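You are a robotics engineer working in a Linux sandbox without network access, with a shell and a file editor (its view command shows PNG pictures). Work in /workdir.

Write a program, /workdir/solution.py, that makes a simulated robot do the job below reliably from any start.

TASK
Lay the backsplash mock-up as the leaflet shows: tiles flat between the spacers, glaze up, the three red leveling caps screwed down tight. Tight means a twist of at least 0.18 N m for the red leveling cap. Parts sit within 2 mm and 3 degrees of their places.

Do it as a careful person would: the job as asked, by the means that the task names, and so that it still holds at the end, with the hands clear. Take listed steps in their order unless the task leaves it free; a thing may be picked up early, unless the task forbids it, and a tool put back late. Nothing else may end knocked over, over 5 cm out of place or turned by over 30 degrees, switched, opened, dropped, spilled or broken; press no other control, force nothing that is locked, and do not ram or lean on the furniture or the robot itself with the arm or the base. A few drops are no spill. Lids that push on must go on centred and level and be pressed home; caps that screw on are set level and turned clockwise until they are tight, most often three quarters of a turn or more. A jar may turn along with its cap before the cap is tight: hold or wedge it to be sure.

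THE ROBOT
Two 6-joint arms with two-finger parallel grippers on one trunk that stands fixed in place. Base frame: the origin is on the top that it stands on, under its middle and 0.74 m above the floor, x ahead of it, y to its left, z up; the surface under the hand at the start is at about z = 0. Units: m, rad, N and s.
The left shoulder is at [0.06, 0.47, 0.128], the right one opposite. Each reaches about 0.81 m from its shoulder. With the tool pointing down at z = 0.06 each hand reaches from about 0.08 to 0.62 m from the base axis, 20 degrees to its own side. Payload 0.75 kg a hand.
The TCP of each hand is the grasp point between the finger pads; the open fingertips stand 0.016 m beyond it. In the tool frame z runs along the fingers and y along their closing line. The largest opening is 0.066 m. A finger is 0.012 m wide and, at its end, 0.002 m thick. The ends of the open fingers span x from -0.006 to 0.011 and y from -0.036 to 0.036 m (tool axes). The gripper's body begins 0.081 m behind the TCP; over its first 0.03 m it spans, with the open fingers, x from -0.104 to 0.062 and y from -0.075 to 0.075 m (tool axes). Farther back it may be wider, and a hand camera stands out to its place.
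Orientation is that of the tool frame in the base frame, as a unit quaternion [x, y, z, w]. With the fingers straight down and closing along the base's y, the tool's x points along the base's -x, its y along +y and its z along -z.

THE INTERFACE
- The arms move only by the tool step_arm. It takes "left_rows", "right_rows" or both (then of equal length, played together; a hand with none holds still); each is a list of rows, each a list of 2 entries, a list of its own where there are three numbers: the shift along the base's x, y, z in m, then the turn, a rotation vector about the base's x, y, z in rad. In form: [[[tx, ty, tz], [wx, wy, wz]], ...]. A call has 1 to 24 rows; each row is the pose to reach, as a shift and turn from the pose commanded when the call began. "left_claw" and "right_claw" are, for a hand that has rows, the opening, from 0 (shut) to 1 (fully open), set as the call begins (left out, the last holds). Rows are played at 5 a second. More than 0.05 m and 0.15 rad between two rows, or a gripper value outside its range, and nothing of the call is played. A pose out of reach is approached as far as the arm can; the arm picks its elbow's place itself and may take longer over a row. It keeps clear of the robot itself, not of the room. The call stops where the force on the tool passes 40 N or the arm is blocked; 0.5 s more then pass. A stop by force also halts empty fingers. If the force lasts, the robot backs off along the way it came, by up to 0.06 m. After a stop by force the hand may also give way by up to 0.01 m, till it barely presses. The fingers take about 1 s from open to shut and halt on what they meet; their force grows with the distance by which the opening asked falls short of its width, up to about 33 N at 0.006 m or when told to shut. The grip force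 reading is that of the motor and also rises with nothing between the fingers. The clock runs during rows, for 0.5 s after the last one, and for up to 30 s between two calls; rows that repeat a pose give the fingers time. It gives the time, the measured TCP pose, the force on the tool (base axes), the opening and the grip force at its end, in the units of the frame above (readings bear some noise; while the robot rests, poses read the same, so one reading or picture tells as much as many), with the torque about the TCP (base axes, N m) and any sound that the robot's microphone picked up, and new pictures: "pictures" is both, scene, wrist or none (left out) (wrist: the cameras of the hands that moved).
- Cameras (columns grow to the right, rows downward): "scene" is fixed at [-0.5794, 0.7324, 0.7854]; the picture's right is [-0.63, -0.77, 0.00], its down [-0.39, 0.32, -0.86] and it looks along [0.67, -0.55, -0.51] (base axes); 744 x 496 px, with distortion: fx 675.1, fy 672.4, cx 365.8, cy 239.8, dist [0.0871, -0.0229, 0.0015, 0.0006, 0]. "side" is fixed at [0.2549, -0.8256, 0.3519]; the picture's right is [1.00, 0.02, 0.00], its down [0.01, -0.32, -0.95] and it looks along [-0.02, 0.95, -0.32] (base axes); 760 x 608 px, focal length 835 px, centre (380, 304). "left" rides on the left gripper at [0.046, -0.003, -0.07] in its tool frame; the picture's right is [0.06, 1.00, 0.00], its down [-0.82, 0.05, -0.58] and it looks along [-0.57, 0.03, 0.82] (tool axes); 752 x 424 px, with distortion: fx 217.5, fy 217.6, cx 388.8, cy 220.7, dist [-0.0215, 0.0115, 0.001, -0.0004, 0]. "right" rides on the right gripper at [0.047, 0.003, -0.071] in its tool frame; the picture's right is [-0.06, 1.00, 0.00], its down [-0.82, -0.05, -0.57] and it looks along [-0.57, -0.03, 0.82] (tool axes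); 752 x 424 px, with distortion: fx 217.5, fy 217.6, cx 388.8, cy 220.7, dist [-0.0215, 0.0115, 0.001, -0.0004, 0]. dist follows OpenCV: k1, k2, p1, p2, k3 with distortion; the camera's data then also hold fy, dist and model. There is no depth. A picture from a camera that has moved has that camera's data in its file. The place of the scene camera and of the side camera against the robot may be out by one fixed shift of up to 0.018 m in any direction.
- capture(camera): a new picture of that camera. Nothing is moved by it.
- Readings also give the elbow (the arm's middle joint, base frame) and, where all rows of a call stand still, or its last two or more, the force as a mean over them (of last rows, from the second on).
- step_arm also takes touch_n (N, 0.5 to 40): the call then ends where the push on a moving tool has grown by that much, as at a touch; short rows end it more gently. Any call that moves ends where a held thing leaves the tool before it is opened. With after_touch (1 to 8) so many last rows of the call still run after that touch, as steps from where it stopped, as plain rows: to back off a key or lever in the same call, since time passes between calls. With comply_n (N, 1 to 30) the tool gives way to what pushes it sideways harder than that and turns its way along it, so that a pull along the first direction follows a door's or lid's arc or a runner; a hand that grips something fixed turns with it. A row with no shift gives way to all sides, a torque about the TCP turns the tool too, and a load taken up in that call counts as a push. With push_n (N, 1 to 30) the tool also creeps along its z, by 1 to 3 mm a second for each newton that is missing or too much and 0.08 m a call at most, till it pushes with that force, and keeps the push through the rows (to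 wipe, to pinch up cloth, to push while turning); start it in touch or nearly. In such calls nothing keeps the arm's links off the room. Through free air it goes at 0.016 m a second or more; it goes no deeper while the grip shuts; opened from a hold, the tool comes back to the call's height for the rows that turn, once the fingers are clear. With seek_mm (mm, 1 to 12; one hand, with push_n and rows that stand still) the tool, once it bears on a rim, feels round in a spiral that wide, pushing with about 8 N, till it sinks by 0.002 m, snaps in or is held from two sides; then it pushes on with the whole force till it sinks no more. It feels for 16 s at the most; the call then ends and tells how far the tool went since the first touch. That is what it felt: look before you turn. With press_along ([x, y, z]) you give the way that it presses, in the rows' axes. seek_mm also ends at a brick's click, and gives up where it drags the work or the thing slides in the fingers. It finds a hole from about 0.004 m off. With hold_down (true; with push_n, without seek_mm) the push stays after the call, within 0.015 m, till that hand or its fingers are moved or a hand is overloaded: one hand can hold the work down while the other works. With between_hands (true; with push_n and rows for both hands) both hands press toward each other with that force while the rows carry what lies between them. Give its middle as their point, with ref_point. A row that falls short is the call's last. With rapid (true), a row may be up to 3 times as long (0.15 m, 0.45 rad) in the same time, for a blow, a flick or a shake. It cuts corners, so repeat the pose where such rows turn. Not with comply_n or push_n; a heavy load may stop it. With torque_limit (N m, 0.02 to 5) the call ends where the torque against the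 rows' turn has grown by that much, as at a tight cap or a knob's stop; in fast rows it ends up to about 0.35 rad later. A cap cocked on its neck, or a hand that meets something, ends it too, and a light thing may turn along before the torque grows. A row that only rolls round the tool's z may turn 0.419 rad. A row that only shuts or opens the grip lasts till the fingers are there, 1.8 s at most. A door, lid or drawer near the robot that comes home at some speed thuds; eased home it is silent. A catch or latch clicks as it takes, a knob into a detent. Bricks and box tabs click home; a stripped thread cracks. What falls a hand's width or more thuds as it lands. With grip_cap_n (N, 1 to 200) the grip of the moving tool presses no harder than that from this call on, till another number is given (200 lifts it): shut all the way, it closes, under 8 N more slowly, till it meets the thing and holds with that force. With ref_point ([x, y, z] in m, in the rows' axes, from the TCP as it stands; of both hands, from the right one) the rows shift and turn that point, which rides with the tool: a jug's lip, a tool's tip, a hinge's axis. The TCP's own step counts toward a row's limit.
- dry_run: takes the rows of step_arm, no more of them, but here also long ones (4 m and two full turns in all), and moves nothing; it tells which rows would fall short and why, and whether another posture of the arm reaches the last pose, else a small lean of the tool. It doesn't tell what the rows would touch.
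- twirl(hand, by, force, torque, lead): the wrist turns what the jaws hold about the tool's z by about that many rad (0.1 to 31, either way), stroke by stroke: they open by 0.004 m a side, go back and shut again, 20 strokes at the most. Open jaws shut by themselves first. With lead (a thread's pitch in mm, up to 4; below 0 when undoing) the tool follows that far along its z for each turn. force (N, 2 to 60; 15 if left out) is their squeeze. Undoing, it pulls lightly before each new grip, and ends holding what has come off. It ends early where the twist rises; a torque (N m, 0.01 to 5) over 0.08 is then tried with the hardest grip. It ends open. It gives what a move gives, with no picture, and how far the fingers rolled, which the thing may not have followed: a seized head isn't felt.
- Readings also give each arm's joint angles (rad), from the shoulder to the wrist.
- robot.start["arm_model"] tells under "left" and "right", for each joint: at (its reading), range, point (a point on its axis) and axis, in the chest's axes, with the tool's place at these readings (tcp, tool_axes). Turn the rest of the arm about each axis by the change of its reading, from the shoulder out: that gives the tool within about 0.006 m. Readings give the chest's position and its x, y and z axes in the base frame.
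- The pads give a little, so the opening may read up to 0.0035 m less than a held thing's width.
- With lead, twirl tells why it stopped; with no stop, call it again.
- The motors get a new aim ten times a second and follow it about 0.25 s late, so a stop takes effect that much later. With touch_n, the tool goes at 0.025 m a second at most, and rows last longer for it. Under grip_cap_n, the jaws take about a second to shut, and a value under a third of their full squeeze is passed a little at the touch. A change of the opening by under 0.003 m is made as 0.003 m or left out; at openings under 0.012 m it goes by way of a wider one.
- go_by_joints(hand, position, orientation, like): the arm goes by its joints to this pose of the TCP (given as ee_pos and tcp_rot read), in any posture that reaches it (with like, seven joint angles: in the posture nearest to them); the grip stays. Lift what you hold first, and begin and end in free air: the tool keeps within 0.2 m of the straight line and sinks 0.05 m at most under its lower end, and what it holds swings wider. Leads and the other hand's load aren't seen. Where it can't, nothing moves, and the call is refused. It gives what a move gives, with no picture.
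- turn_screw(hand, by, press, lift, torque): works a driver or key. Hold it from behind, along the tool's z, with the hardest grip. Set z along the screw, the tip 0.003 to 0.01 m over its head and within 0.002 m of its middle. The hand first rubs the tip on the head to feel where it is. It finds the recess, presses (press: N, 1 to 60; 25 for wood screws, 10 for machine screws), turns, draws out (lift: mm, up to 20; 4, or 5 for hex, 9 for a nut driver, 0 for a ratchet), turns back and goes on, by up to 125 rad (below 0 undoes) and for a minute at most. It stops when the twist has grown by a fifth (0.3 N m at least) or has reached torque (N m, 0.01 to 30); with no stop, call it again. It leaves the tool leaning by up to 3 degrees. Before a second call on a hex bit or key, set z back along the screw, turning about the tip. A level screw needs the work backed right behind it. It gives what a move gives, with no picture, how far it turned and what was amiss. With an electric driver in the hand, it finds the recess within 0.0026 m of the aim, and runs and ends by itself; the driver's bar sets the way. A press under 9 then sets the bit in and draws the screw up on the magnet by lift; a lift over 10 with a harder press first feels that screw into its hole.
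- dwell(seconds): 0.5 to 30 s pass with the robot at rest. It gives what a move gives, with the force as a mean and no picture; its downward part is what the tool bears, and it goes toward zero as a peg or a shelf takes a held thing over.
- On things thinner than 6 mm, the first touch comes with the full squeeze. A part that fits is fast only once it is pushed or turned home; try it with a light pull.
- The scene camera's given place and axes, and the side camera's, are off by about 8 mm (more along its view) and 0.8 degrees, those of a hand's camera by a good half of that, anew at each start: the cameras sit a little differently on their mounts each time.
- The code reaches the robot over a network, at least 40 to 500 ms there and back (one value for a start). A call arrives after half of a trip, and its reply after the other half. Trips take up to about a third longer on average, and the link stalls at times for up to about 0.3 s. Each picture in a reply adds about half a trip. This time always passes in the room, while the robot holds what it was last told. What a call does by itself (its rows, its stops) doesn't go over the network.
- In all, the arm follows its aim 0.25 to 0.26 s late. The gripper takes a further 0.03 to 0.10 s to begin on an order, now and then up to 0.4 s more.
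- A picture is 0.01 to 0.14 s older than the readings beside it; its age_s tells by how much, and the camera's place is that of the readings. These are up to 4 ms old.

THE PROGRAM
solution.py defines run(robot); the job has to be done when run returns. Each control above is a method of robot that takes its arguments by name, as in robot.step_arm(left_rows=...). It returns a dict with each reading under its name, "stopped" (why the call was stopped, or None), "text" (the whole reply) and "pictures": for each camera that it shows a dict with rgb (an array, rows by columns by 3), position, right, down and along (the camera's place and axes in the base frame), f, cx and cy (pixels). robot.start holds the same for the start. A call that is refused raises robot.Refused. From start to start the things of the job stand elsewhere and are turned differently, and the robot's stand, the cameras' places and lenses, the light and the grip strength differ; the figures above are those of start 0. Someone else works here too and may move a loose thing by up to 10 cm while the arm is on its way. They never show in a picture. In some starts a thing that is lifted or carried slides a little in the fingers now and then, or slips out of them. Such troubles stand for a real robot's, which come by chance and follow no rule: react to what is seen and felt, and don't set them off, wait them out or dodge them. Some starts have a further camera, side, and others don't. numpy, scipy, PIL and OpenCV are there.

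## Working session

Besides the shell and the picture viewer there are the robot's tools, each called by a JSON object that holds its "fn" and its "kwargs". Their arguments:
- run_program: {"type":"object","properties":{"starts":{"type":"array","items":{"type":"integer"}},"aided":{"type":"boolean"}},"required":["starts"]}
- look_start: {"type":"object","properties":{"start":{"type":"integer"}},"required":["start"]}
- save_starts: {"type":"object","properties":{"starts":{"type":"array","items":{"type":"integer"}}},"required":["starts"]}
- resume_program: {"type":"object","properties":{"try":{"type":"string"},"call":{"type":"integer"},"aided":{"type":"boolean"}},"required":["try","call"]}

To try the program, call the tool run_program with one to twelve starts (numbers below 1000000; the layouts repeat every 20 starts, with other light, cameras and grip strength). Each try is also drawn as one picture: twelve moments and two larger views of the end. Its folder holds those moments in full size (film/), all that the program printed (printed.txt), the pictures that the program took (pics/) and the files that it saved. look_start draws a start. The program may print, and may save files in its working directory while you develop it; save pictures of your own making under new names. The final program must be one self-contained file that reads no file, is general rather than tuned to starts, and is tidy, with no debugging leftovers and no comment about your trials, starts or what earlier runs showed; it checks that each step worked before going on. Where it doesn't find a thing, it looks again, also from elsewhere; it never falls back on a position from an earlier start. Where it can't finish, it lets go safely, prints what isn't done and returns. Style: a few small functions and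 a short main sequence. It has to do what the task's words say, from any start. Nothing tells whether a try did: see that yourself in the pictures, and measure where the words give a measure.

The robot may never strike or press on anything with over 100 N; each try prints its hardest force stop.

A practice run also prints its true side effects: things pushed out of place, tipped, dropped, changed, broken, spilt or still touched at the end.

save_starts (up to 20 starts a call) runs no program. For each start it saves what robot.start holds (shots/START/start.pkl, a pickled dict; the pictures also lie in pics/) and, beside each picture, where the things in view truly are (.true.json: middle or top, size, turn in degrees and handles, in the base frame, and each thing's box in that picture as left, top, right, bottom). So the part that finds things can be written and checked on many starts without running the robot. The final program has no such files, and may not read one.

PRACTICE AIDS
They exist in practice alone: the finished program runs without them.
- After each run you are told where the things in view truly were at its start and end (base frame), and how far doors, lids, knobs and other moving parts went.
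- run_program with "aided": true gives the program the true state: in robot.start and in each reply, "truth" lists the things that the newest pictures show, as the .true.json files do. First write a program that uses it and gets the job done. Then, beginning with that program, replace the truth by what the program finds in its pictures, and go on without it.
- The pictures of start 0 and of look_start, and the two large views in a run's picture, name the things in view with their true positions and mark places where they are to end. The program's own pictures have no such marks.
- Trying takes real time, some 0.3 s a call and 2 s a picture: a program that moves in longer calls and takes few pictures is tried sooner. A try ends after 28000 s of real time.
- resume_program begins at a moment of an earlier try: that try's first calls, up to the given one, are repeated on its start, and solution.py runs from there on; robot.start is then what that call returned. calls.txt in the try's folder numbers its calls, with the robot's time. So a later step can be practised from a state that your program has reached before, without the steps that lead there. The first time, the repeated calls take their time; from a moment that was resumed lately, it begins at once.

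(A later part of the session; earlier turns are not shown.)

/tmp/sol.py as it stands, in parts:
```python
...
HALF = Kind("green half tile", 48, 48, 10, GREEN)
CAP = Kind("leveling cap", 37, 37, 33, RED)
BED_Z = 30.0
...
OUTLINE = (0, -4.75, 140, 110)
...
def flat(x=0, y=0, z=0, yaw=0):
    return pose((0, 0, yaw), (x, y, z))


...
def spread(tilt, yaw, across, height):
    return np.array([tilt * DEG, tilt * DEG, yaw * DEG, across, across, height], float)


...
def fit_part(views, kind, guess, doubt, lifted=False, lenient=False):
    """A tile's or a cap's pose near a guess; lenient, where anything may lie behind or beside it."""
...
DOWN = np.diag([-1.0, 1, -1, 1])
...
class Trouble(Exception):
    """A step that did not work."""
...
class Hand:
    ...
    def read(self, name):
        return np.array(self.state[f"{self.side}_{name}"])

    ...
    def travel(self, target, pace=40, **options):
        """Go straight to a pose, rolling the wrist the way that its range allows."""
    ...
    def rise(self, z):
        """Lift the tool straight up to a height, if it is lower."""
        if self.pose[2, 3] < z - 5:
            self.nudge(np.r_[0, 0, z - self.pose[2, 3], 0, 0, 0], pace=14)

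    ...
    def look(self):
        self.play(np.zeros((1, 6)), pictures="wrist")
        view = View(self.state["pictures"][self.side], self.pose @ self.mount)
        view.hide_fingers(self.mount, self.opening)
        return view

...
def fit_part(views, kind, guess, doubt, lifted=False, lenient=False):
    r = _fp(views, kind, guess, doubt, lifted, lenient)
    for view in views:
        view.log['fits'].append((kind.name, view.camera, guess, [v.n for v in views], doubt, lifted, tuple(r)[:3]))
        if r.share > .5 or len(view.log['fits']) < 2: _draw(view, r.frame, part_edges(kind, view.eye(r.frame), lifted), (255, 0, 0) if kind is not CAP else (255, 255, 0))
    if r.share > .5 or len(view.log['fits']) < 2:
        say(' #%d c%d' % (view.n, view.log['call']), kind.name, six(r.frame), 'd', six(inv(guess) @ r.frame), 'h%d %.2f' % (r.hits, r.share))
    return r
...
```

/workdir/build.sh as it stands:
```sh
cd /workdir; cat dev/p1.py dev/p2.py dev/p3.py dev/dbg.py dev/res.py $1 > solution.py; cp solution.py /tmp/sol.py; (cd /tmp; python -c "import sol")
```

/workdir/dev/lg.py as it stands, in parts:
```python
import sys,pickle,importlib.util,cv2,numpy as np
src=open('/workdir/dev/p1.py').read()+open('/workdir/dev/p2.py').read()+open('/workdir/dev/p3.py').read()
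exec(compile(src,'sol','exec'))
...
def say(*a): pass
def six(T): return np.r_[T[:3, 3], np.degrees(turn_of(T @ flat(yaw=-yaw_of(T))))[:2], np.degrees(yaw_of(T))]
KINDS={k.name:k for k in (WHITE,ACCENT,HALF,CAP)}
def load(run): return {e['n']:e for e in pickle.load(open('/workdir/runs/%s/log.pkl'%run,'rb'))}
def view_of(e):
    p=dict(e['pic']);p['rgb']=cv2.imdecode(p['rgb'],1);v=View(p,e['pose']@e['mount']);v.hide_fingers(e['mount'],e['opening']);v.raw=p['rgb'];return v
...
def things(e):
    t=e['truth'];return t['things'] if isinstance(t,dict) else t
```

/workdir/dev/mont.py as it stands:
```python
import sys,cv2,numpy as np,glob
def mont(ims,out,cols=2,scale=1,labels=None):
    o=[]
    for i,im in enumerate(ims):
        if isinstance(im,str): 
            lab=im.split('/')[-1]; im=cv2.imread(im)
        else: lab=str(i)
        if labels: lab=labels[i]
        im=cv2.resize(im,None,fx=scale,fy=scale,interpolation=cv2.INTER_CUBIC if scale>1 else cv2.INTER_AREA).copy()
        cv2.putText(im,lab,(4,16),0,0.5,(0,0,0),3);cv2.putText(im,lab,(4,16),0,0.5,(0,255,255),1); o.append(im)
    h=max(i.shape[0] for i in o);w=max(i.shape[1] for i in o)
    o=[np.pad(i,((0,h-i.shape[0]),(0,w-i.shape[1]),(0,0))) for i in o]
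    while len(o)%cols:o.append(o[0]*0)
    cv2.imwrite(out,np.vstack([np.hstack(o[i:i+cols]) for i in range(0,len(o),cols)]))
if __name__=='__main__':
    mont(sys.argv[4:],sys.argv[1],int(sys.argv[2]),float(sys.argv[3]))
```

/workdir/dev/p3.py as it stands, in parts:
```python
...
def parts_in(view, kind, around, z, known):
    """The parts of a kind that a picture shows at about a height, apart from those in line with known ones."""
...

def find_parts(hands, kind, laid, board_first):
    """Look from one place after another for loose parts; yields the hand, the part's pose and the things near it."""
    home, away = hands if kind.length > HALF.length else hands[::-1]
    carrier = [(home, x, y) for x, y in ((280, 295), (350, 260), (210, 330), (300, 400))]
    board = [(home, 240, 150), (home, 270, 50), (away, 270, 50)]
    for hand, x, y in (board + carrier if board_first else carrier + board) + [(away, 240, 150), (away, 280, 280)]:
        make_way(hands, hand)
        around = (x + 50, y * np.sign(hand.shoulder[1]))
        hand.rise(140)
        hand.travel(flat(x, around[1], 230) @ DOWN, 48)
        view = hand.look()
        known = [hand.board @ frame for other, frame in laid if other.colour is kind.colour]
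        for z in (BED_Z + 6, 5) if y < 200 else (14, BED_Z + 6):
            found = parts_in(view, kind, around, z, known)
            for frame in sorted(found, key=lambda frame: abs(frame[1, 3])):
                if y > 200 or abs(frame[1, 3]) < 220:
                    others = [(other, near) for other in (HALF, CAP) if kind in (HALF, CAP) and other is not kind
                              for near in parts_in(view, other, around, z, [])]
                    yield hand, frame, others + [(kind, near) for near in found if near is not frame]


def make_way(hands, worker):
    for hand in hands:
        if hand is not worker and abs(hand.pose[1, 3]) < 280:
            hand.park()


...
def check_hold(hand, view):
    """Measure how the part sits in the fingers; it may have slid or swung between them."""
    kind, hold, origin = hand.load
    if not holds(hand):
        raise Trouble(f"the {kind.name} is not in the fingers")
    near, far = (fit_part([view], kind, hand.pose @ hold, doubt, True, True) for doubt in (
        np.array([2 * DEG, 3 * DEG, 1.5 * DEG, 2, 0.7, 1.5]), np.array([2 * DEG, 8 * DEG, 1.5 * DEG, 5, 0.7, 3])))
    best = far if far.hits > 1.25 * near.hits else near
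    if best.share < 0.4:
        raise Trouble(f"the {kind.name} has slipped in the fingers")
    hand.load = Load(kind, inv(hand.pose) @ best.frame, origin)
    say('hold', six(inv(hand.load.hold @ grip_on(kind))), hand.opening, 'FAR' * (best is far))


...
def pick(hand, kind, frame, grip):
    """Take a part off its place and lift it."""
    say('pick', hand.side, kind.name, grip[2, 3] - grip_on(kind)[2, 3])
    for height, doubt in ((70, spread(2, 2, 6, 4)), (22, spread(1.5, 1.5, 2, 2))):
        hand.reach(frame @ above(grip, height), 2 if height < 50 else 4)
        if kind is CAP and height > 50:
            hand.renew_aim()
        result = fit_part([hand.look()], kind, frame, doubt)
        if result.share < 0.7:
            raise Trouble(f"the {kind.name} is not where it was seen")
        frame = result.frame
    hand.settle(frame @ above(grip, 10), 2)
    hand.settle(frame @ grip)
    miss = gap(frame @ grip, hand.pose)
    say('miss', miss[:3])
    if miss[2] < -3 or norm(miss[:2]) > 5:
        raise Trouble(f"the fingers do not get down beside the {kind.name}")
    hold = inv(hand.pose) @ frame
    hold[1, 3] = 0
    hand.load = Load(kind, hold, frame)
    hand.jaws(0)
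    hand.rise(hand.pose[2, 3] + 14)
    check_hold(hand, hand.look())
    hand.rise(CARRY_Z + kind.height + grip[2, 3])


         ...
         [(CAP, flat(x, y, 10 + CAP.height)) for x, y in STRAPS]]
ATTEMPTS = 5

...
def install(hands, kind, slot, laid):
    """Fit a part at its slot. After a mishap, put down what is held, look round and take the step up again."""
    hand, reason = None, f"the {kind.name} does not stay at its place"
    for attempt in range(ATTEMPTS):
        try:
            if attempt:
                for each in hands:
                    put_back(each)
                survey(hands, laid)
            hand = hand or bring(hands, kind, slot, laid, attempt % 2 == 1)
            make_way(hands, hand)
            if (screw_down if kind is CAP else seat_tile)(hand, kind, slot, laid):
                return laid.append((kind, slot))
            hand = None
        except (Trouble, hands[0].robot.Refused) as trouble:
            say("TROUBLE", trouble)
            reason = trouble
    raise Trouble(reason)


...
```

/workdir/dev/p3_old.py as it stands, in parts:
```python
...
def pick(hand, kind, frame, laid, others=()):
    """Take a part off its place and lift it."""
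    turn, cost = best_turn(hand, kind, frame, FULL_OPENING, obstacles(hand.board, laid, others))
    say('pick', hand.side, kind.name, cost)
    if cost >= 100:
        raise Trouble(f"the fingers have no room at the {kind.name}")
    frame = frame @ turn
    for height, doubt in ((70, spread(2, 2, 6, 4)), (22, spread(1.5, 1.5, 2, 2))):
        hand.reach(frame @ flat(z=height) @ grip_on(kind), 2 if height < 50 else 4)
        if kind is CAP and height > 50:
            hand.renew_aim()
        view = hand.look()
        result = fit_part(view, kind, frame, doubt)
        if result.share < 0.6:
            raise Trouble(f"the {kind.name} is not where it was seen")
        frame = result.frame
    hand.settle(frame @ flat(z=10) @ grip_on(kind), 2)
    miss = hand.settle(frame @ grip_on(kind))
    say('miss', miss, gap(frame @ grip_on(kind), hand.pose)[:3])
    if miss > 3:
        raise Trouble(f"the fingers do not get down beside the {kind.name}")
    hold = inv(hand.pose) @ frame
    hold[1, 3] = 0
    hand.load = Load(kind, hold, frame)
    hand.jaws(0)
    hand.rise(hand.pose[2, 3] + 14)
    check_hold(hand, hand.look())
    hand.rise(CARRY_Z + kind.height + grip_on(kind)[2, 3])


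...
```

View /tmp/m.png

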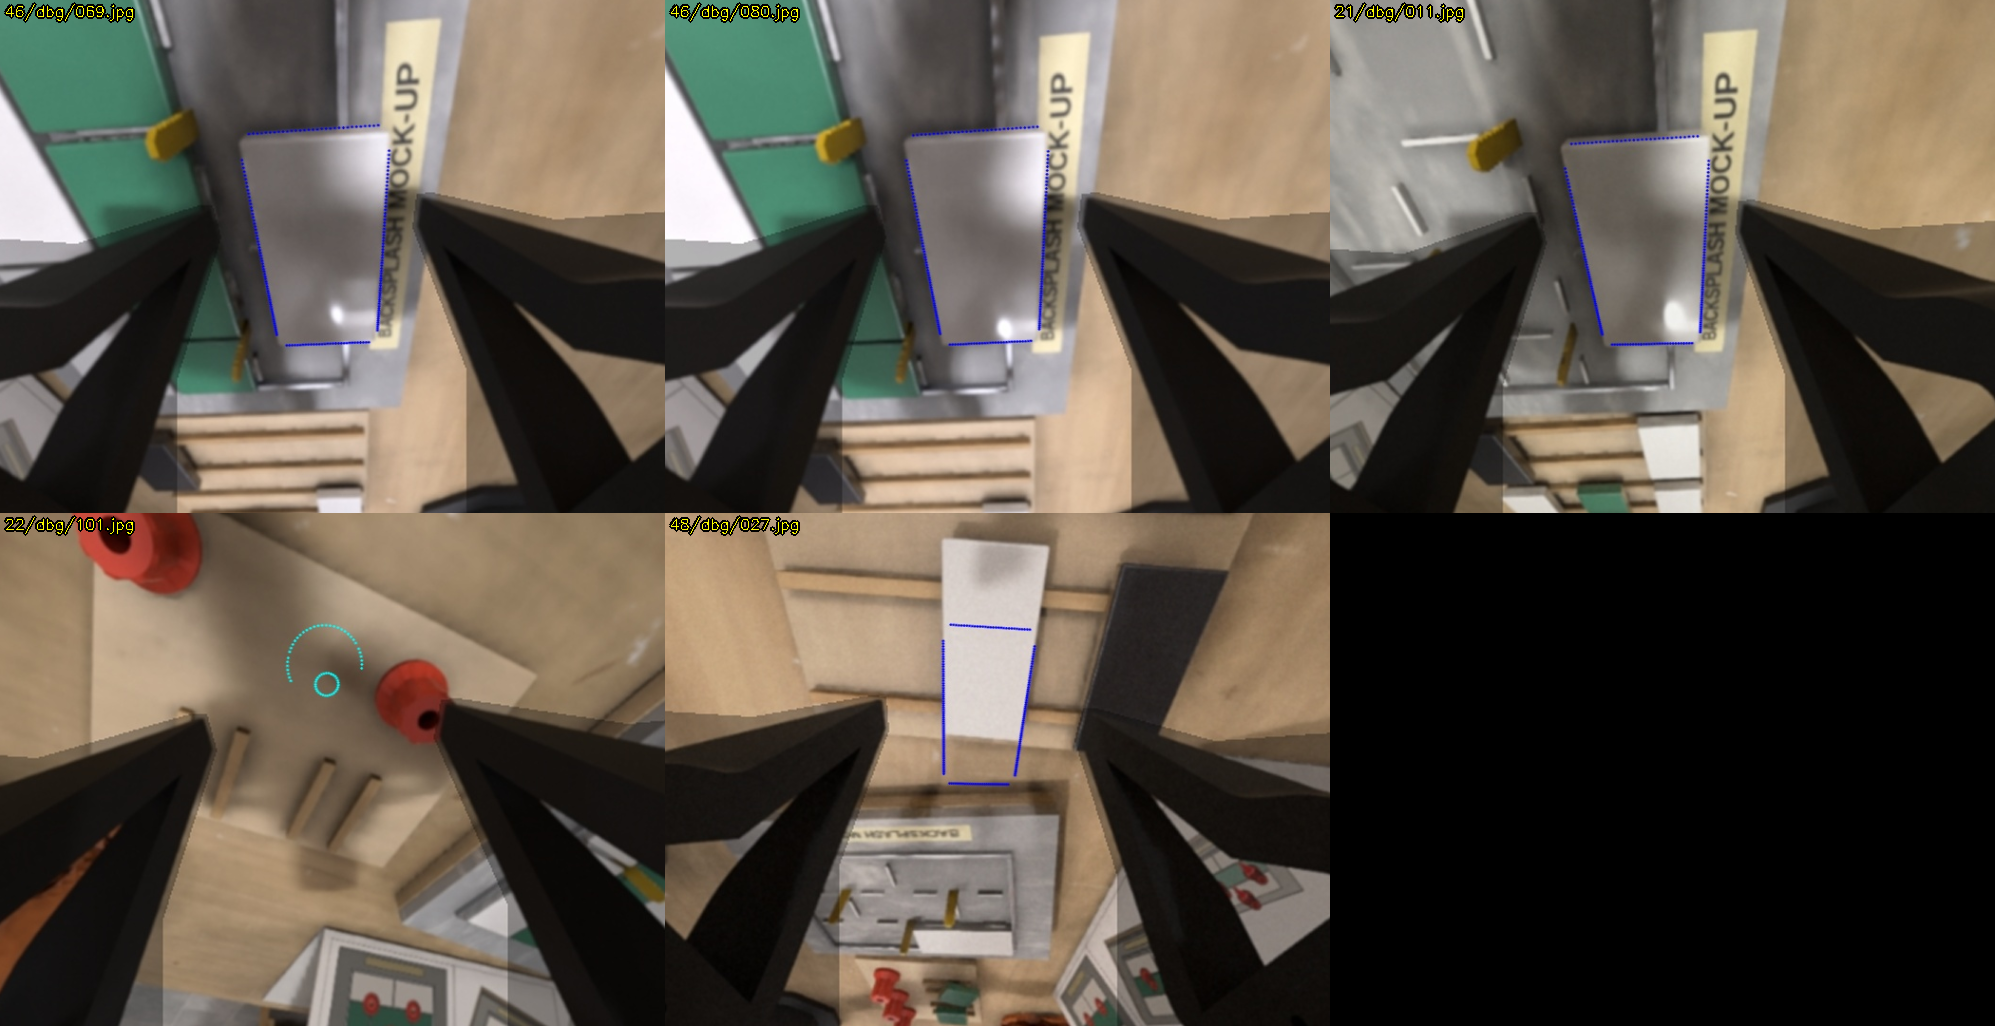

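```bash
cd /workdir; awk '{t=substr($1,2)+0} t>=150 && t<=225' runs/024_start48/say.txt | cut -c1-150 | grep -v "board\|push"; echo; awk '{t=substr($1,2)+0} t>=800' runs/024_start44/say.txt | grep "misfit\|turned\|true\|=====\|started\|twist 0.3" | cut -c1-150; echo;  awk '{t=substr($1,2)+0} t>=925 && t<=965' runs/024_start32/say.txt | grep -v " #" | cut -c1-170
```

```text
[150]  #20 c92 white tile [360.2 238.9  26.6  -0.3  -0.7 -89.8] d [-4.7  2.0 -2.5  0.8 -0.1 -0.2] h190 0.99
[153]  #21 c95 white tile [359.1 239.1  26.9  -0.4  -0.4 -90.1] d [-0.1 -1.1  0.3 -0.3 -0.1 -0.3] h192 1.00
[156] miss [ 0.2 -0.5  1.8]
[160]  #22 c101 white tile [358.6 238.2  37.8  -0.3  -0.0 -90.5] d [-0.2  0.1  0.1  0.0 -0.2 -0.3] h187 0.98
[160]  #22 c101 white tile [358.6 238.2  37.8  -0.3  -0.0 -90.5] d [-0.2  0.1  0.1  0.0 -0.2 -0.3] h187 0.98
[160] hold [ 0.2 -0.1  1.8  0.4  0.4 -0.2] 47.300000000000004 
[162] STOP left stopped in row 5 (left hand): the held thing left the tool; the commanded pose is now the measured one
[162] relay [ 88.0 -60.0  15.0   0.0   0.0   0.0]
[167] TROUBLE the white tile is not in the fingers
[192]  #26 c119 white tile [244.9  44.6  43.0  -2.6   0.3   9.0] d [ 3.3 -3.9 -3.0 -2.5  0.8 -1.0] h157 0.82
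[192]  #26 c119 white tile [223.8  16.4  44.3   1.3   0.1  99.3] d [-4.0 -3.6 -1.7 -0.1 -1.3 -0.7] h119 0.62
[192]  #26 c119 white tile [283.0 360.7  27.6  -1.0   0.0  90.4] d [  6.5  -3.4 -18.4   0.1   0.9  -4.6] h192 1.00
[192]  #26 c119 white tile [231.9 -33.0  44.3   2.3   0.5  99.2] d [-4.2 -3.0 -1.7  0.1 -2.4 -0.8] h118 0.62
[192]  #26 c119 white tile [359.9 218.4  40.2  -0.8   3.6  90.3] d [ 6.1 -5.8 -5.8  3.3  1.7 15.3] h142 0.92
[192] pick left white tile 0.0
[198]  #27 c122 white tile [363.1 208.2  27.9  -1.4   6.2 -90.1] d [ 10.0   3.9 -12.2  -2.6  -0.6  -0.4] h105 0.55
[198] TROUBLE the white tile is not where it was seen
[222]  #30 c135 white tile [440.1 366.5  27.8   0.0  -0.7  90.7] d [-0.5  3.9  3.8 -0.7 -0.0  0.7] h192 1.00
[222]  #30 c135 white tile [276.3 364.9  26.9   0.2  -0.5  90.6] d [-0.1  3.7  2.9 -0.5 -0.2  0.6] h192 1.00
[222]  #30 c135 white tile [360.7 238.4  27.1  -0.2  -0.9  90.3] d [ 0.3 -1.6  3.1 -0.9  0.1  5.3] h162 1.00
[222]  #30 c135 white tile [179.5  70.7  24.8   4.6   1.1   8.1] d [  4.8 -10.8   0.8   4.7   0.2  -1.9] h42 0.61
[222] pick left white tile 0.0

[850] started [  -0.0    0.5    2.2   -0.4   -0.2 -124.5] twist 0.07 26.0
[856]    true [-0.4  0.6  7.0] -26.0 0
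[856] misfit [-0.7 -0.2  6.8  0.4  0.1  0.0] 0.94
[867] turned [  -0.5    0.1    4.5    0.1    0.1 -125.1] twist 0.00 26.5
[873]    true [0.6 0.6 5.0] 35.0 0
[873] misfit [ 0.0 -0.1  4.2  0.3  0.3  0.0] 1.00
[881] turned [   0.6    0.7    2.2    0.0   -0.1 -125.1] twist 0.01 26.5
[887]    true [0.6 0.6 2.0] 7.9 0
[887] misfit [-0.6 -0.1  1.8  0.4  0.3  0.0] 0.98
[900] turned [  0.0  -0.6  -0.7  -0.0   0.1 -42.6] twist -0.31 26.0
[905]    true [0.6 0.6 0.0] -12.1 0
[905] misfit [-0.8 -0.1 -0.0  0.3  0.4  0.0] 1.00
[912] twist 0.31 26.0 roll 144.7
[914] twist 0.33 26.0 roll 142.9
[915] twist 0.33 26.0 roll 142.1
[915] twist 0.38 26.0 roll 141.6
[915] turned [ -0.8  -0.2  -0.3   0.6   0.1 166.0] twist 0.38 26.0
[920]    true [0.6 0.6 0.0] -12.1 0
[920] misfit [-0.4 -0.2 -0.3  0.6  0.5  0.0] 1.00
[920] ===== leveling cap [ 0.0 25.5] [569.2 576.6]
[960] started [ 0.9 -0.3  6.6  0.1 -0.2 -0.8] twist 0.05 26.5
[966]    true [-0.5 -0.2  7.0] 10.0 0
[966] misfit [-0.4 -0.2  7.3 -0.3 -0.2  0.0] 0.98
[976] turned [-0.6 -0.2 10.1 -0.0  0.2 -0.1] twist 0.04 26.5
[982]    true [ 0.0 -0.2  5.0] -17.0 0
[982] misfit [-0.2 -0.2  4.5 -0.2 -0.2  0.0] 1.00
[990] turned [ 0.4 -0.3 -0.1 -0.1 -0.1  0.1] twist -0.00 26.8
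[997]    true [ 0.0 -0.2  2.0] 43.9 0
[997] misfit [-0.4 -0.3  2.3 -0.6 -0.2  0.0] 0.98
[1008] turned [-0.1 -0.9  3.7 -0.1  0.1 93.7] twist -0.20 26.0
[1014]    true [ 0.0 -0.2  0.0] 35.9 0
[1014] misfit [-0.3 -0.3  0.5 -0.6 -0.3  0.0] 1.00
[1029] twist 0.33 26.0 roll 127.0
[1030] twist 0.33 26.0 roll 126.6
[1031] twist 0.34 26.0 roll 125.5
[1031] turned [ -0.1  -1.7   2.0  -0.9   0.4 -85.3] twist 0.34 26.0
[1035]    true [ 0.0 -0.2  0.0] 35.9 0
[1035] misfit [ 0.0 -0.4 -0.3 -0.5  0.1 -0.0] 1.00
[1035] ===== leveling cap [ 51.0 -25.5] [594.4 509.1]
[1078] started [-0.7 -0.6  2.9 -0.3 -0.3  1.6] twist 0.05 26.0
[1085]    true [-0.0 -0.2  7.0] -28.0 0
[1085] misfit [ 0.1 -0.2  6.9 -0.1 -0.1  0.0] 0.96
[1093] turned [ 1.1 -1.4  7.1 -0.3 -0.0  1.0] twist 0.04 26.0
[1099]    true [-0.0 -0.2  5.0] 31.9 0
[1099] misfit [-0.0 -0.1  4.5 -0.3 -0.3  0.0] 0.98
[1110] turned [-0.7 -0.7  4.5  0.0  0.0  1.5] twist 0.06 26.0
[1116]    true [-0.0  0.8  2.0] 2.9 0
[1116] misfit [ 0.0 -0.1  1.9 -0.4 -0.5  0.0] 0.96
[1127] turned [  1.2  -2.6   1.3  -0.1  -0.3 110.7] twist -0.13 26.0
[1132]    true [-0.0  0.8  0.0] -3.0 0
[1132] misfit [-0.0 -0.2  0.4 -0.2 -0.3  0.0] 0.94
[1140] twist 0.33 26.0 roll 143.7
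[1141] twist 0.35 26.0 roll 142.8
[1141] turned [ -0.2   0.2  -0.9   0.1   0.3 -65.8] twist 0.35 26.0
[1145]    true [-0.0  0.8  0.0] -4.1 0
[1145] misfit [ 0.2 -0.1 -0.0 -0.2  0.0 -0.0] 0.98

[925] turned [ -1.1  -0.1   7.6  -1.2  -1.5 -19.3] twist 0.07 25.7
[931]    true [0.9 0.4 2.0] 10.9 0
[931] misfit [-0.1  0.1  1.7 -0.2 -0.2  0.0] 1.00
[948] STOP left stopped in row 16 (left hand): the held thing left the tool; the commanded pose is now the measured one
[948] turned [-16.1 -12.3   5.5  -0.7  -2.6  26.5] twist -0.04 0.0
[954]    true [-0.4  0.2  0.0] 4.9 0
[954] misfit [ 0.1  0.1  0.4 -0.3 -0.4  0.0] 0.98
[961] twist 0.21 25.9 roll 150.0
[962] twist 0.19 25.7 roll 148.3
[963] twist 0.21 25.7 roll 146.2
[963] twist 0.24 25.7 roll 144.6
[964] twist 0.27 25.7 roll 143.5
[965] twist 0.28 25.7 roll 142.5
```

```bash
cd /workdir; awk '{t=substr($1,2)+0} t>=931 && t<=975' runs/024_start32/moves.txt | cut -c1-230; grep " board " runs/024_start32/say.txt | awk '{t=substr($1,2)+0} t>=880 && t<=1000' | cut -c1-130; python - <<'E'
import pickle,numpy as np
L=pickle.load(open('/workdir/runs/024_start32/log.pkl','rb'));last=None
for e in L:
    t=e['truth'];th=t['things'] if isinstance(t,dict) else t
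    b=[x for x in th or [] if 'backer' in x['name']]
    if b:
        c=np.r_[np.array(b[0]['centre'][:2])*1000,b[0]['yaw']]
        if last is None or abs(c-last).max()>1.1: print(e['n'],round(e['t']),c); last=c
E
```

```text
[931] c579 l n1 cmd [0.0 0.0 0.0 0.0 0.0 0.0] got [-0.1 -0.5  0.8 -0.1 -0.1  0.0] lag [-1.0  1.0 -0.7  1.0  0.9  0.5] F [-6.2  8.9 -2.2] st569  {'pictures': 'wrist'} 
[933] c580 l n4 cmd [ -5.4   0.1 -20.7   1.6   1.2   1.5] got [ -3.2  -0.9 -16.4   1.0   0.7   1.4] lag [-0.2  1.0 -0.1  1.0  1.0  1.0] F [ 1.3 -2.7  2.1] st568   
[934] c581 l n2 cmd [2.7 1.0 1.4 0.0 0.1 0.3] got [-0.9  1.4 -2.2  0.6  0.4  0.1] lag [-1.0  1.0 -1.0  1.0  1.0 -0.5] F [-5.8  8.6 -1.1] st568   
[935] c582 l n2 cmd [ 1.8  0.1  1.6 -0.3 -0.0  0.0] got [ 0.8 -1.1  1.1  0.0 -0.0 -0.0] lag [-1.0  0.5  0.7  1.0 -1.0 -1.0] F [-6.6  8.9 -0.7] st570   
[936] c583 l n2 cmd [ 1.6  0.5 14.0 -1.4 -0.8  0.0] got [ 2.1  0.7 -0.1 -0.7 -0.1  0.3] lag [-0.1 -0.9  0.2 -0.7  1.0 -1.0] F [  7.5 -10.2   0.5] st568   
[938] c584 l n3 cmd [0.0 0.0 0.0 0.0 0.0 0.0] got [-0.8 -0.2  0.3  0.0 -0.0 -0.1] lag [-0.7 -0.8 -0.1 -0.7  1.0 -0.9] F [-1.6  1.4 -5.4] st568   
[943] c585 l n22 cmd [   0.0    0.0   -1.2   -5.4  -16.1 -149.0] got [   0.1    2.4   -0.1   -8.5  -10.5 -148.6] lag [ 1.0  0.3 -1.0 -1.0  1.0 -1.0] F [-5.8  6.5 -4.8] st568  {'torque_limit': 0.22} 
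[948] c586 l n22 cmd [   0.0    0.0   -1.2   -5.4  -16.1 -149.0] got [  16.5    9.5    4.2   -5.6   -7.8 -103.8] lag [0.0 1.0 1.0 0.0 0.0 0.0] F [-1.3  1.2 -0.4] st578  {'torque_limit': 0.22} stopped in row 16 (left hand): the hel
[950] c587 l n3 cmd [0.0 0.0 0.0 0.0 0.0 0.0] got [ 0.4  0.2  0.0 -0.0  0.0  0.0] lag [ 0.3  1.0  1.0  0.0 -0.2  0.4] F [ 0.1  0.9 -0.2] st578 66.0  
[953] c588 l n12 cmd [  0.0   0.0  -0.0  16.5  10.6 253.3] got [  -2.1   -1.7  -10.9   -8.7   -1.3 -105.8] lag [-1.0 -1.0  1.0  1.0 -1.0  1.0] F [ 6.4 -7.6 -1.0] st584   
[954] c589 l n1 cmd [0.0 0.0 0.0 0.0 0.0 0.0] got [ 0.1  0.0  0.3  0.0 -0.0  0.1] lag [-1.0 -1.0  1.0  1.0 -1.0  0.3] F [ 4.7 -5.8 -0.7] st585  {'pictures': 'wrist'} 
[956] c590 l n4 cmd [-16.1 -11.1   5.5  -1.7  -5.6  -0.6] got [-14.1  -8.9   6.9  -1.6  -5.5  -0.3] lag [ 1.0 -0.8  0.9  1.0 -1.0  0.9] F [ 5.8 -7.1  0.1] st570   
[957] c591 l n2 cmd [ -1.4   0.3 -18.3   1.1   1.2   0.3] got [-0.8  0.7 -7.1  0.1  0.1 -0.0] lag [ 0.8  1.0 -1.0  1.0  1.0  1.0] F [ 3.9 -3.5  1.0] st567   
[958] c592 l n2 cmd [ 0.4 -1.8  5.8 -0.4  0.1  0.3] got [-0.7 -1.4  7.2 -0.0  0.3  0.5] lag [ 0.2  0.8  0.4  1.0 -1.0 -1.0] F [-6.4  9.4 -1.8] st571   
[960] c593 l n3 cmd [0.0 0.0 0.0 0.0 0.0 0.0] got [ 0.1 -0.8 -1.1 -0.3  0.1 -0.1] lag [ 0.4  0.8  0.2 -0.8  0.9  0.2] F [-1.1  3.9  0.0] st570   
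[961] c594 l n2 cmd [ 0.0  0.0  0.0  0.0 -0.2 -3.4] got [ 0.0  0.2  0.0  0.1 -0.0 -1.9] lag [ 0.6  0.7  0.5 -1.0 -0.0 -1.0] F [-5.2  6.3  0.9] st571   
[962] c595 l n1 cmd [ 0.0  0.0  0.0  0.0 -0.1 -1.8] got [ 0.0 -0.1 -0.1  0.1 -0.1 -1.7] lag [ 0.5  0.6  0.7 -0.7 -0.3 -1.0] F [-6.5  9.2 -1.0] st571   
[963] c596 l n1 cmd [ 0.0  0.0  0.0  0.0 -0.1 -2.1] got [ 0.0 -0.1  0.0 -0.2 -0.1 -2.0] lag [ 0.9  0.8  0.1 -1.0  1.0 -0.5] F [-6.8  8.9 -0.9] st571   
[963] c597 l n1 cmd [ 0.0  0.0  0.0  0.0 -0.1 -1.8] got [ 0.2 -0.4  0.0  0.3  0.1 -1.6] lag [ 0.9  0.2  1.0 -1.0 -1.0 -1.0] F [-2.3  2.6  2.4] st573   
[964] c598 l n1 cmd [ 0.0  0.0  0.0  0.0 -0.1 -1.4] got [-0.1 -0.1  0.0 -0.0 -0.0 -1.1] lag [ 0.9  0.2  1.0 -1.0 -1.0 -1.0] F [-1.0  0.9  1.3] st573   
[965] c599 l n1 cmd [ 0.0  0.0  0.0  0.0 -0.1 -1.1] got [ 0.1 -0.1  0.2 -0.0 -0.0 -1.1] lag [ 1.0  0.1  1.0 -1.0 -1.0 -1.0] F [-0.7 -0.5  1.4] st573   
[966] c600 l n1 cmd [ 0.0  0.0  0.0  0.0 -0.1 -1.0] got [ 0.0 -0.1  0.0 -0.2 -0.0 -1.1] lag [ 1.0  0.2  0.4 -1.0  0.3  0.2] F [-0.3  0.7  1.1] st573   
[968] c601 l n3 cmd [0.0 0.0 0.0 0.0 0.0 0.0] got [ 0.2 -0.3 -0.2 -0.0 -0.2 -1.9] lag [ 0.7  0.2  0.6 -0.1  0.5  1.0] F [ 0.0 -1.1  1.3] st573 66.0  
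[969] c602 l n4 cmd [ 1.9 -2.6 54.3 -1.4 -1.0 -0.0] got [ 2.1 -3.4 54.5 -1.4 -1.0 -0.2] lag [ 0.6 -0.3  1.0 -0.4 -1.0  1.0] F [-4.9  6.0 -1.7] st587   
[970] c603 l n1 cmd [0.0 0.0 0.0 0.0 0.0 0.0] got [ 0.0 -0.1  0.0 -0.0 -0.0  0.0] lag [ 0.6 -0.3  1.0 -0.4 -1.0  0.9] F [-3.7  5.5 -1.0] st587  {'pictures': 'wrist'} 
[972] c604 l n2 cmd [ 0.6 -0.8  3.4  0.7  0.5 -0.0] got [ 0.0  0.1  3.6  0.5  0.3 -0.2] lag [ 0.5  0.7 -1.0  0.0  1.0  1.0] F [-5.9  9.5 -2.2] st590   
[975] c605 l n13 cmd [-102.2  293.3   98.0    0.5   -0.0  -83.7] got [-99.0 288.8 102.1  -0.7   0.9 -83.3] lag [-1.0 -1.0  1.0 -1.0  1.0 -1.0] F [ 3.3 -2.4  0.8] st423   
[880]  #106 c555 board [328.1 -19.4  31.0  -0.6   0.3 174.4] d [-2.4  3.6  1.0  0.7 -0.3 -0.5] h260 0.74
[880]  #106 c555 board [328.0 -19.4  31.0  -0.6   0.3 174.4] d [-2.3  3.6  1.0  0.7 -0.3 -0.5] h262 0.74
[884]  #107 c557 board [328.6 -18.5  30.3   0.1  -0.0 174.7] d [-0.0  0.1  0.3 -0.1  0.0  0.3] h270 0.80
[884]  #107 c557 board [328.6 -18.5  30.3   0.1  -0.0 174.7] d [-0.1  0.1  0.3 -0.1  0.0  0.3] h270 0.80
[898]  #108 c563 board [328.8 -17.8  29.8   0.2   0.0 175.3] d [-0.1 -0.8 -0.2 -0.2 -0.0  0.6] h333 0.86
[914]  #109 c571 board [328.1 -16.3  30.1  -0.2   0.1 175.8] d [ 0.8 -1.7  0.1  0.2 -0.0  0.5] h390 0.84
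[931]  #110 c579 board [327.4 -15.3  30.2  -0.0   0.0 176.2] d [ 0.8 -0.7  0.2  0.0 -0.0  0.4] h387 0.84
[954]  #111 c589 board [328.2 -15.7  29.9   0.2  -0.0 176.5] d [-0.9  0.4 -0.1 -0.2  0.0  0.3] h329 0.87
[970]  #112 c603 board [327.0 -14.9  29.8  -0.0   0.1 176.0] d [ 1.3 -0.8 -0.2  0.1 -0.1 -0.5] h471 0.83
[1000]  #117 c622 board [ 331.3   -0.5   30.1    0.1    0.1 -179.2] d [-0.4  0.3  0.1 -0.1 -0.1  1.1] h319 0.82
1 9 [331.  -9. 173.]
109 914 [330.  -6. 174.]
120 1033 [328.  -7. 175.]
122 1067 [326. -10. 177.]
```

```bash
cd /workdir; cat > dev/picks3.py <<'E'
exec(open('/workdir/dev/lg.py').read())
import glob,os
S=[]
for r in sorted(sum((glob.glob('/workdir/runs/%s*'%a) for a in sys.argv[1:]),[])):
    L=load(os.path.basename(r))
    for n,e in L.items():
        if len(e['fits'])!=1 or e['fits'][0][0]=='board': continue
        f=e['fits'][0]
        if not any(np.allclose(f[4],d) for d in (spread(2,2,6,4),spread(1.5,1.5,2,2))): continue
        S.append(f[6][2])
        if f[6][2]<0.8:
            v=view_of(e);v.camera=f[1];k=KINDS[f[0]]
            a=fit_part([v],k,f[2],f[4]);b=fit_part([v],k,f[2],f[4],lenient=True)
            print(r[14:],n,k.name,'strict',six(inv(f[2])@a.frame),'%.2f'%a.share,'lenient',six(inv(f[2])@b.frame),'%.2f'%b.share,flush=True)
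print(len(S),np.percentile(S,(1,2,5,10,50))*100)
E
OMP_NUM_THREADS=1 python dev/picks3.py 022 023 024
```

```text
022_start23 10 white tile strict [-0.8  1.0  4.0 -0.0  2.4 -0.3] 0.79 lenient [-0.8  1.0  4.0 -0.1  2.3 -0.3] 0.83
022_start26 68 white tile strict [-0.2  4.5  3.7 -0.2 -1.4  0.5] 0.79 lenient [-0.2  4.5  3.6 -0.2 -1.5  0.5] 0.83
022_start26 69 white tile strict [-0.1  0.7 -3.5 -0.7  0.1  0.2] 0.77 lenient [-0.1  0.6 -3.5 -0.6  0.1  0.2] 0.81
022_start26 75 white tile strict [-0.4  0.8 -3.4 -0.6  0.1  0.2] 0.79 lenient [-0.4  0.8 -3.4 -0.6  0.1  0.2] 0.83
022_start26 80 white tile strict [ 0.8  6.6 -4.2  0.2  1.3  0.6] 0.79 lenient [-0.4  8.0  6.6 -1.0  2.6  0.4] 0.74
022_start26 81 white tile strict [ 0.4  0.7 -3.5  0.1  0.4  0.5] 0.76 lenient [ 0.4  0.7 -3.5  0.1  0.5  0.6] 0.82
022_start29 10 white tile strict [-0.4 -0.5 -0.6  0.9 -0.1 -0.0] 0.76 lenient [-1.6  0.3  3.9  0.6  3.0 -0.4] 0.78
022_start35 71 white tile strict [-1.1  0.2  0.7 -0.3  0.5 -0.5] 0.80 lenient [-1.1  0.2  0.8 -0.9  0.2 -0.5] 0.91
022_start36 102 leveling cap strict [0.0 0.0 0.0 0.0 0.0 0.0] 0.00 lenient [0.0 0.0 0.0 0.0 0.0 0.0] 0.00
023_start29 11 white tile strict [-0.6  1.3  2.1 -0.1  1.6 -0.0] 0.74 lenient [-2.1  1.4  2.3 -0.9  0.1  0.2] 0.86
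023_start32 143 leveling cap strict [0.0 0.0 0.0 0.0 0.0 0.0] 0.00 lenient [0.0 0.0 0.0 0.0 0.0 0.0] 0.00
023_start33 136 leveling cap strict [ 0.3  0.3  0.0  0.1 -0.1 -0.0] 0.00 lenient [ 0.3  0.3  0.0  0.1 -0.1 -0.0] 0.00
023_start43 11 white tile strict [ 0.6 -0.4 -4.6  0.7 -2.9  0.2] 0.80 lenient [ 0.6 -0.4 -4.6  1.1 -3.2  0.2] 0.87
024_start21 11 white tile strict [-0.3  0.1 -0.1  1.4  0.6  0.2] 0.69 lenient [-0.8  0.8  1.3 -0.4  0.9  0.2] 0.81
024_start22 101 leveling cap strict [ 0.0  0.0  0.0 -0.0 -0.0 -0.0] 0.00 lenient [ 0.0  0.0  0.0 -0.0 -0.0 -0.0] 0.00
024_start39 77 white tile strict [-0.7 -0.2 -0.2 -0.0 -0.4 -0.6] 0.72 lenient [-0.7 -0.2 -0.3  0.2 -0.4 -0.6] 0.79
024_start44 65 green half tile strict [-0.4  0.8  1.0 -0.4 -0.8  0.3] 0.80 lenient [-0.4  0.8  1.0 -0.3 -0.8  0.3] 0.88
024_start46 69 white tile strict [-1.3  0.2  0.8  0.0 -0.1  0.1] 0.69 lenient [-1.3  0.2  0.8  0.0  0.1 -0.0] 0.78
024_start46 79 white tile strict [-0.6  0.1  3.0 -0.5  1.9 -0.6] 0.78 lenient [-0.7  0.2  3.3 -0.4  2.0 -0.6] 0.79
024_start46 80 white tile strict [-1.4  0.4 -2.3 -0.7 -1.6 -0.0] 0.67 lenient [-1.4  0.5 -2.1 -1.0 -1.8  0.0] 0.73
024_start48 27 white tile strict [ 10.0   3.9 -12.2  -2.6  -0.6  -0.4] 0.55 lenient [  9.6   3.8 -12.1  -2.2  -1.2  -0.6] 0.59
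981 [75.4 79.7 84.6 89.1 99.5]
```

```bash
cd /workdir; python - <<'E'
s=open('dev/p3.py').read()
old=s[s.index("def find_parts("):s.index("def make_way(")]
new='''def is_over_board(hand, frame):
    return (abs((inv(hand.board) @ frame)[:2, 3] - OUTLINE[:2]) < OUTLINE[2:]).all()


def find_parts(hands, setter, kind, laid, board_first):
    """Look from one place after another for loose parts; yields the hand, the part's pose and the things near it."""
    home, away = hands if kind.length > HALF.length else hands[::-1]
    carrier = [(home, x, y) for x, y in ((280, 295), (350, 260), (210, 330), (300, 400))]
    board = [(setter, 270, 50), (home, 240, 150), (hands[setter is hands[0]], 270, 50)]
    for hand, x, y in (board + carrier if board_first else carrier + board) + [(away, 240, 150), (away, 280, 280)]:
        make_way(hands, hand)
        around = (x + 50, y * np.sign(hand.shoulder[1]))
        hand.rise(140)
        hand.travel(flat(x, around[1], 230) @ DOWN, 48)
        view = hand.look()
        known = [hand.board @ frame for other, frame in laid if other.colour is kind.colour]
        for z in (BED_Z + 6, 5) if y < 200 else (14, BED_Z + 6):
            found = parts_in(view, kind, around, z, known)
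            for frame in sorted(found, key=lambda frame: abs(frame[1, 3])):
                if is_over_board(hand, frame) == (z > BED_Z) and (y > 200 or abs(frame[1, 3]) < 220):
                    others = [(other, near) for other in (HALF, CAP) if kind in (HALF, CAP) and other is not kind
                              for near in parts_in(view, other, around, z, [])]
                    yield hand, frame, others + [(kind, near) for near in found if near is not frame]


'''
s=s.replace(old,new)
s=s.replace("find_parts(hands, kind, laid, board_first):\n        off","find_parts(hands, best, kind, laid, board_first):\n        off")
s=s.replace("if result.share < 0.7:\n            raise Trouble(f\"the {kind.name} is not where","if result.share < 0.6:\n            raise Trouble(f\"the {kind.name} is not where")
s=s.replace("ATTEMPTS = 5","ATTEMPTS = 6").replace("attempt % 2 == 1","attempt % 3 > 0")
open('dev/p3.py','w').write(s)
E
grep -n "find_parts\|< 0.6\|ATTEMPTS\|attempt % 3" dev/p3.py
cat > dev/drops.py <<'E'
exec(open('/workdir/dev/lg.py').read())
import glob,os,re
for r in sorted(sum((glob.glob('/workdir/runs/%s*'%a) for a in sys.argv[1:]),[])):
    ev=[];kind=None;tp=0
    for l in open(r+'/say.txt'):
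        t=float(l[1:l.index(']')]) if l[0]=='[' else 0
        m=re.search(r'pick (\w+) (.*) \S+$',l)
        if m: kind=m.group(2)
        if ' miss ' in l: tp=t
        if ('left the tool' in l and 'STOP' in l) or 'has slipped' in l or ('not in the fingers' in l and not (ev and t-ev[-1][0]<15)): ev.append((t,kind,tp))
    if not ev: continue
    L=load(os.path.basename(r))
    def th(e): return [x for x in (things(e) or []) if kind.split()[-2 if 'cap' in kind else 0] in x['name'] and kind.split()[-1]==x['name'].split()[-1]]
    for t,kind,tp in ev:
        bef=[tuple(x['centre']) for e in L.values() if e['t']<tp for x in th(e)][-40:]
        aft={(tuple(x['centre']),x['yaw'],x.get('tilt')) for e in L.values() if t+5<e['t']<t+45 for x in th(e)}
        new=[a for a in aft if all(norm(np.subtract(a[0],b))>.003 for b in bef) and a[0][2]<.07]
        print(r[14:],t,'+%.0f'%(t-tp),kind,new[:2])
E
python dev/drops.py 02
```

```text
157:def find_parts(hands, setter, kind, laid, board_first):
224:        if result.share < 0.6:
502:ATTEMPTS = 6
529:    for hand, frame, others in find_parts(hands, best, kind, laid, board_first):
546:    for attempt in range(ATTEMPTS):
552:            hand = hand or bring(hands, kind, slot, laid, attempt % 3 > 0)
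022_start20 819.0 +105 leveling cap [((0.273, 0.059, 0.056), 49.0, 0), ((0.261, -0.275, 0.039), -96.0, 0)]
022_start26 506.0 +5 white tile [((0.271, 0.366, 0.021), -94.0, 0)]
022_start26 549.0 +4 white tile []
022_start26 592.0 +4 white tile []
023_start22 806.0 +6 white tile [((0.438, 0.358, 0.021), -90.0, 0)]
023_start30 189.0 +3 green accent tile []
023_start32 42.0 +6 white tile [((0.271, 0.232, 0.021), -88.0, 0)]
023_start32 433.0 +3 green accent tile []
023_start33 171.0 +9 white tile [((0.32, 0.211, 0.02), -87.0, 7), ((0.322, 0.212, 0.033), -88.0, 7)]
023_start33 213.0 +6 white tile [((0.328, 0.214, 0.021), -84.0, 0)]
023_start43 74.0 +6 white tile [((0.291, -0.007, 0.04), -83.0, 0), ((0.289, -0.006, 0.051), -82.0, 1)]
024_start32 595.0 +8 white tile [((0.299, 0.292, 0.021), -72.0, 0)]
024_start32 948.0 +83 leveling cap [((0.286, -0.283, 0.039), -89.0, 0), ((0.382, 0.011, 0.056), 88.0, 0)]
024_start44 432.0 +6 green half tile [((0.385, -0.322, 0.021), -89.0, 0)]
024_start44 491.0 +6 green half tile [((0.387, -0.323, 0.034), -89.0, 0), ((0.389, -0.322, 0.021), -89.0, 0)]
024_start47 85.0 +7 white tile []
024_start47 565.0 +6 white tile [((0.438, 0.359, 0.021), -91.0, 0)]
024_start48 162.0 +6 white tile [((0.36, 0.241, 0.021), -87.0, 0)]
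024_start49 173.0 +4 white tile []
```

```bash
cd /workdir; sh build.sh
```

```text
(no output)
```

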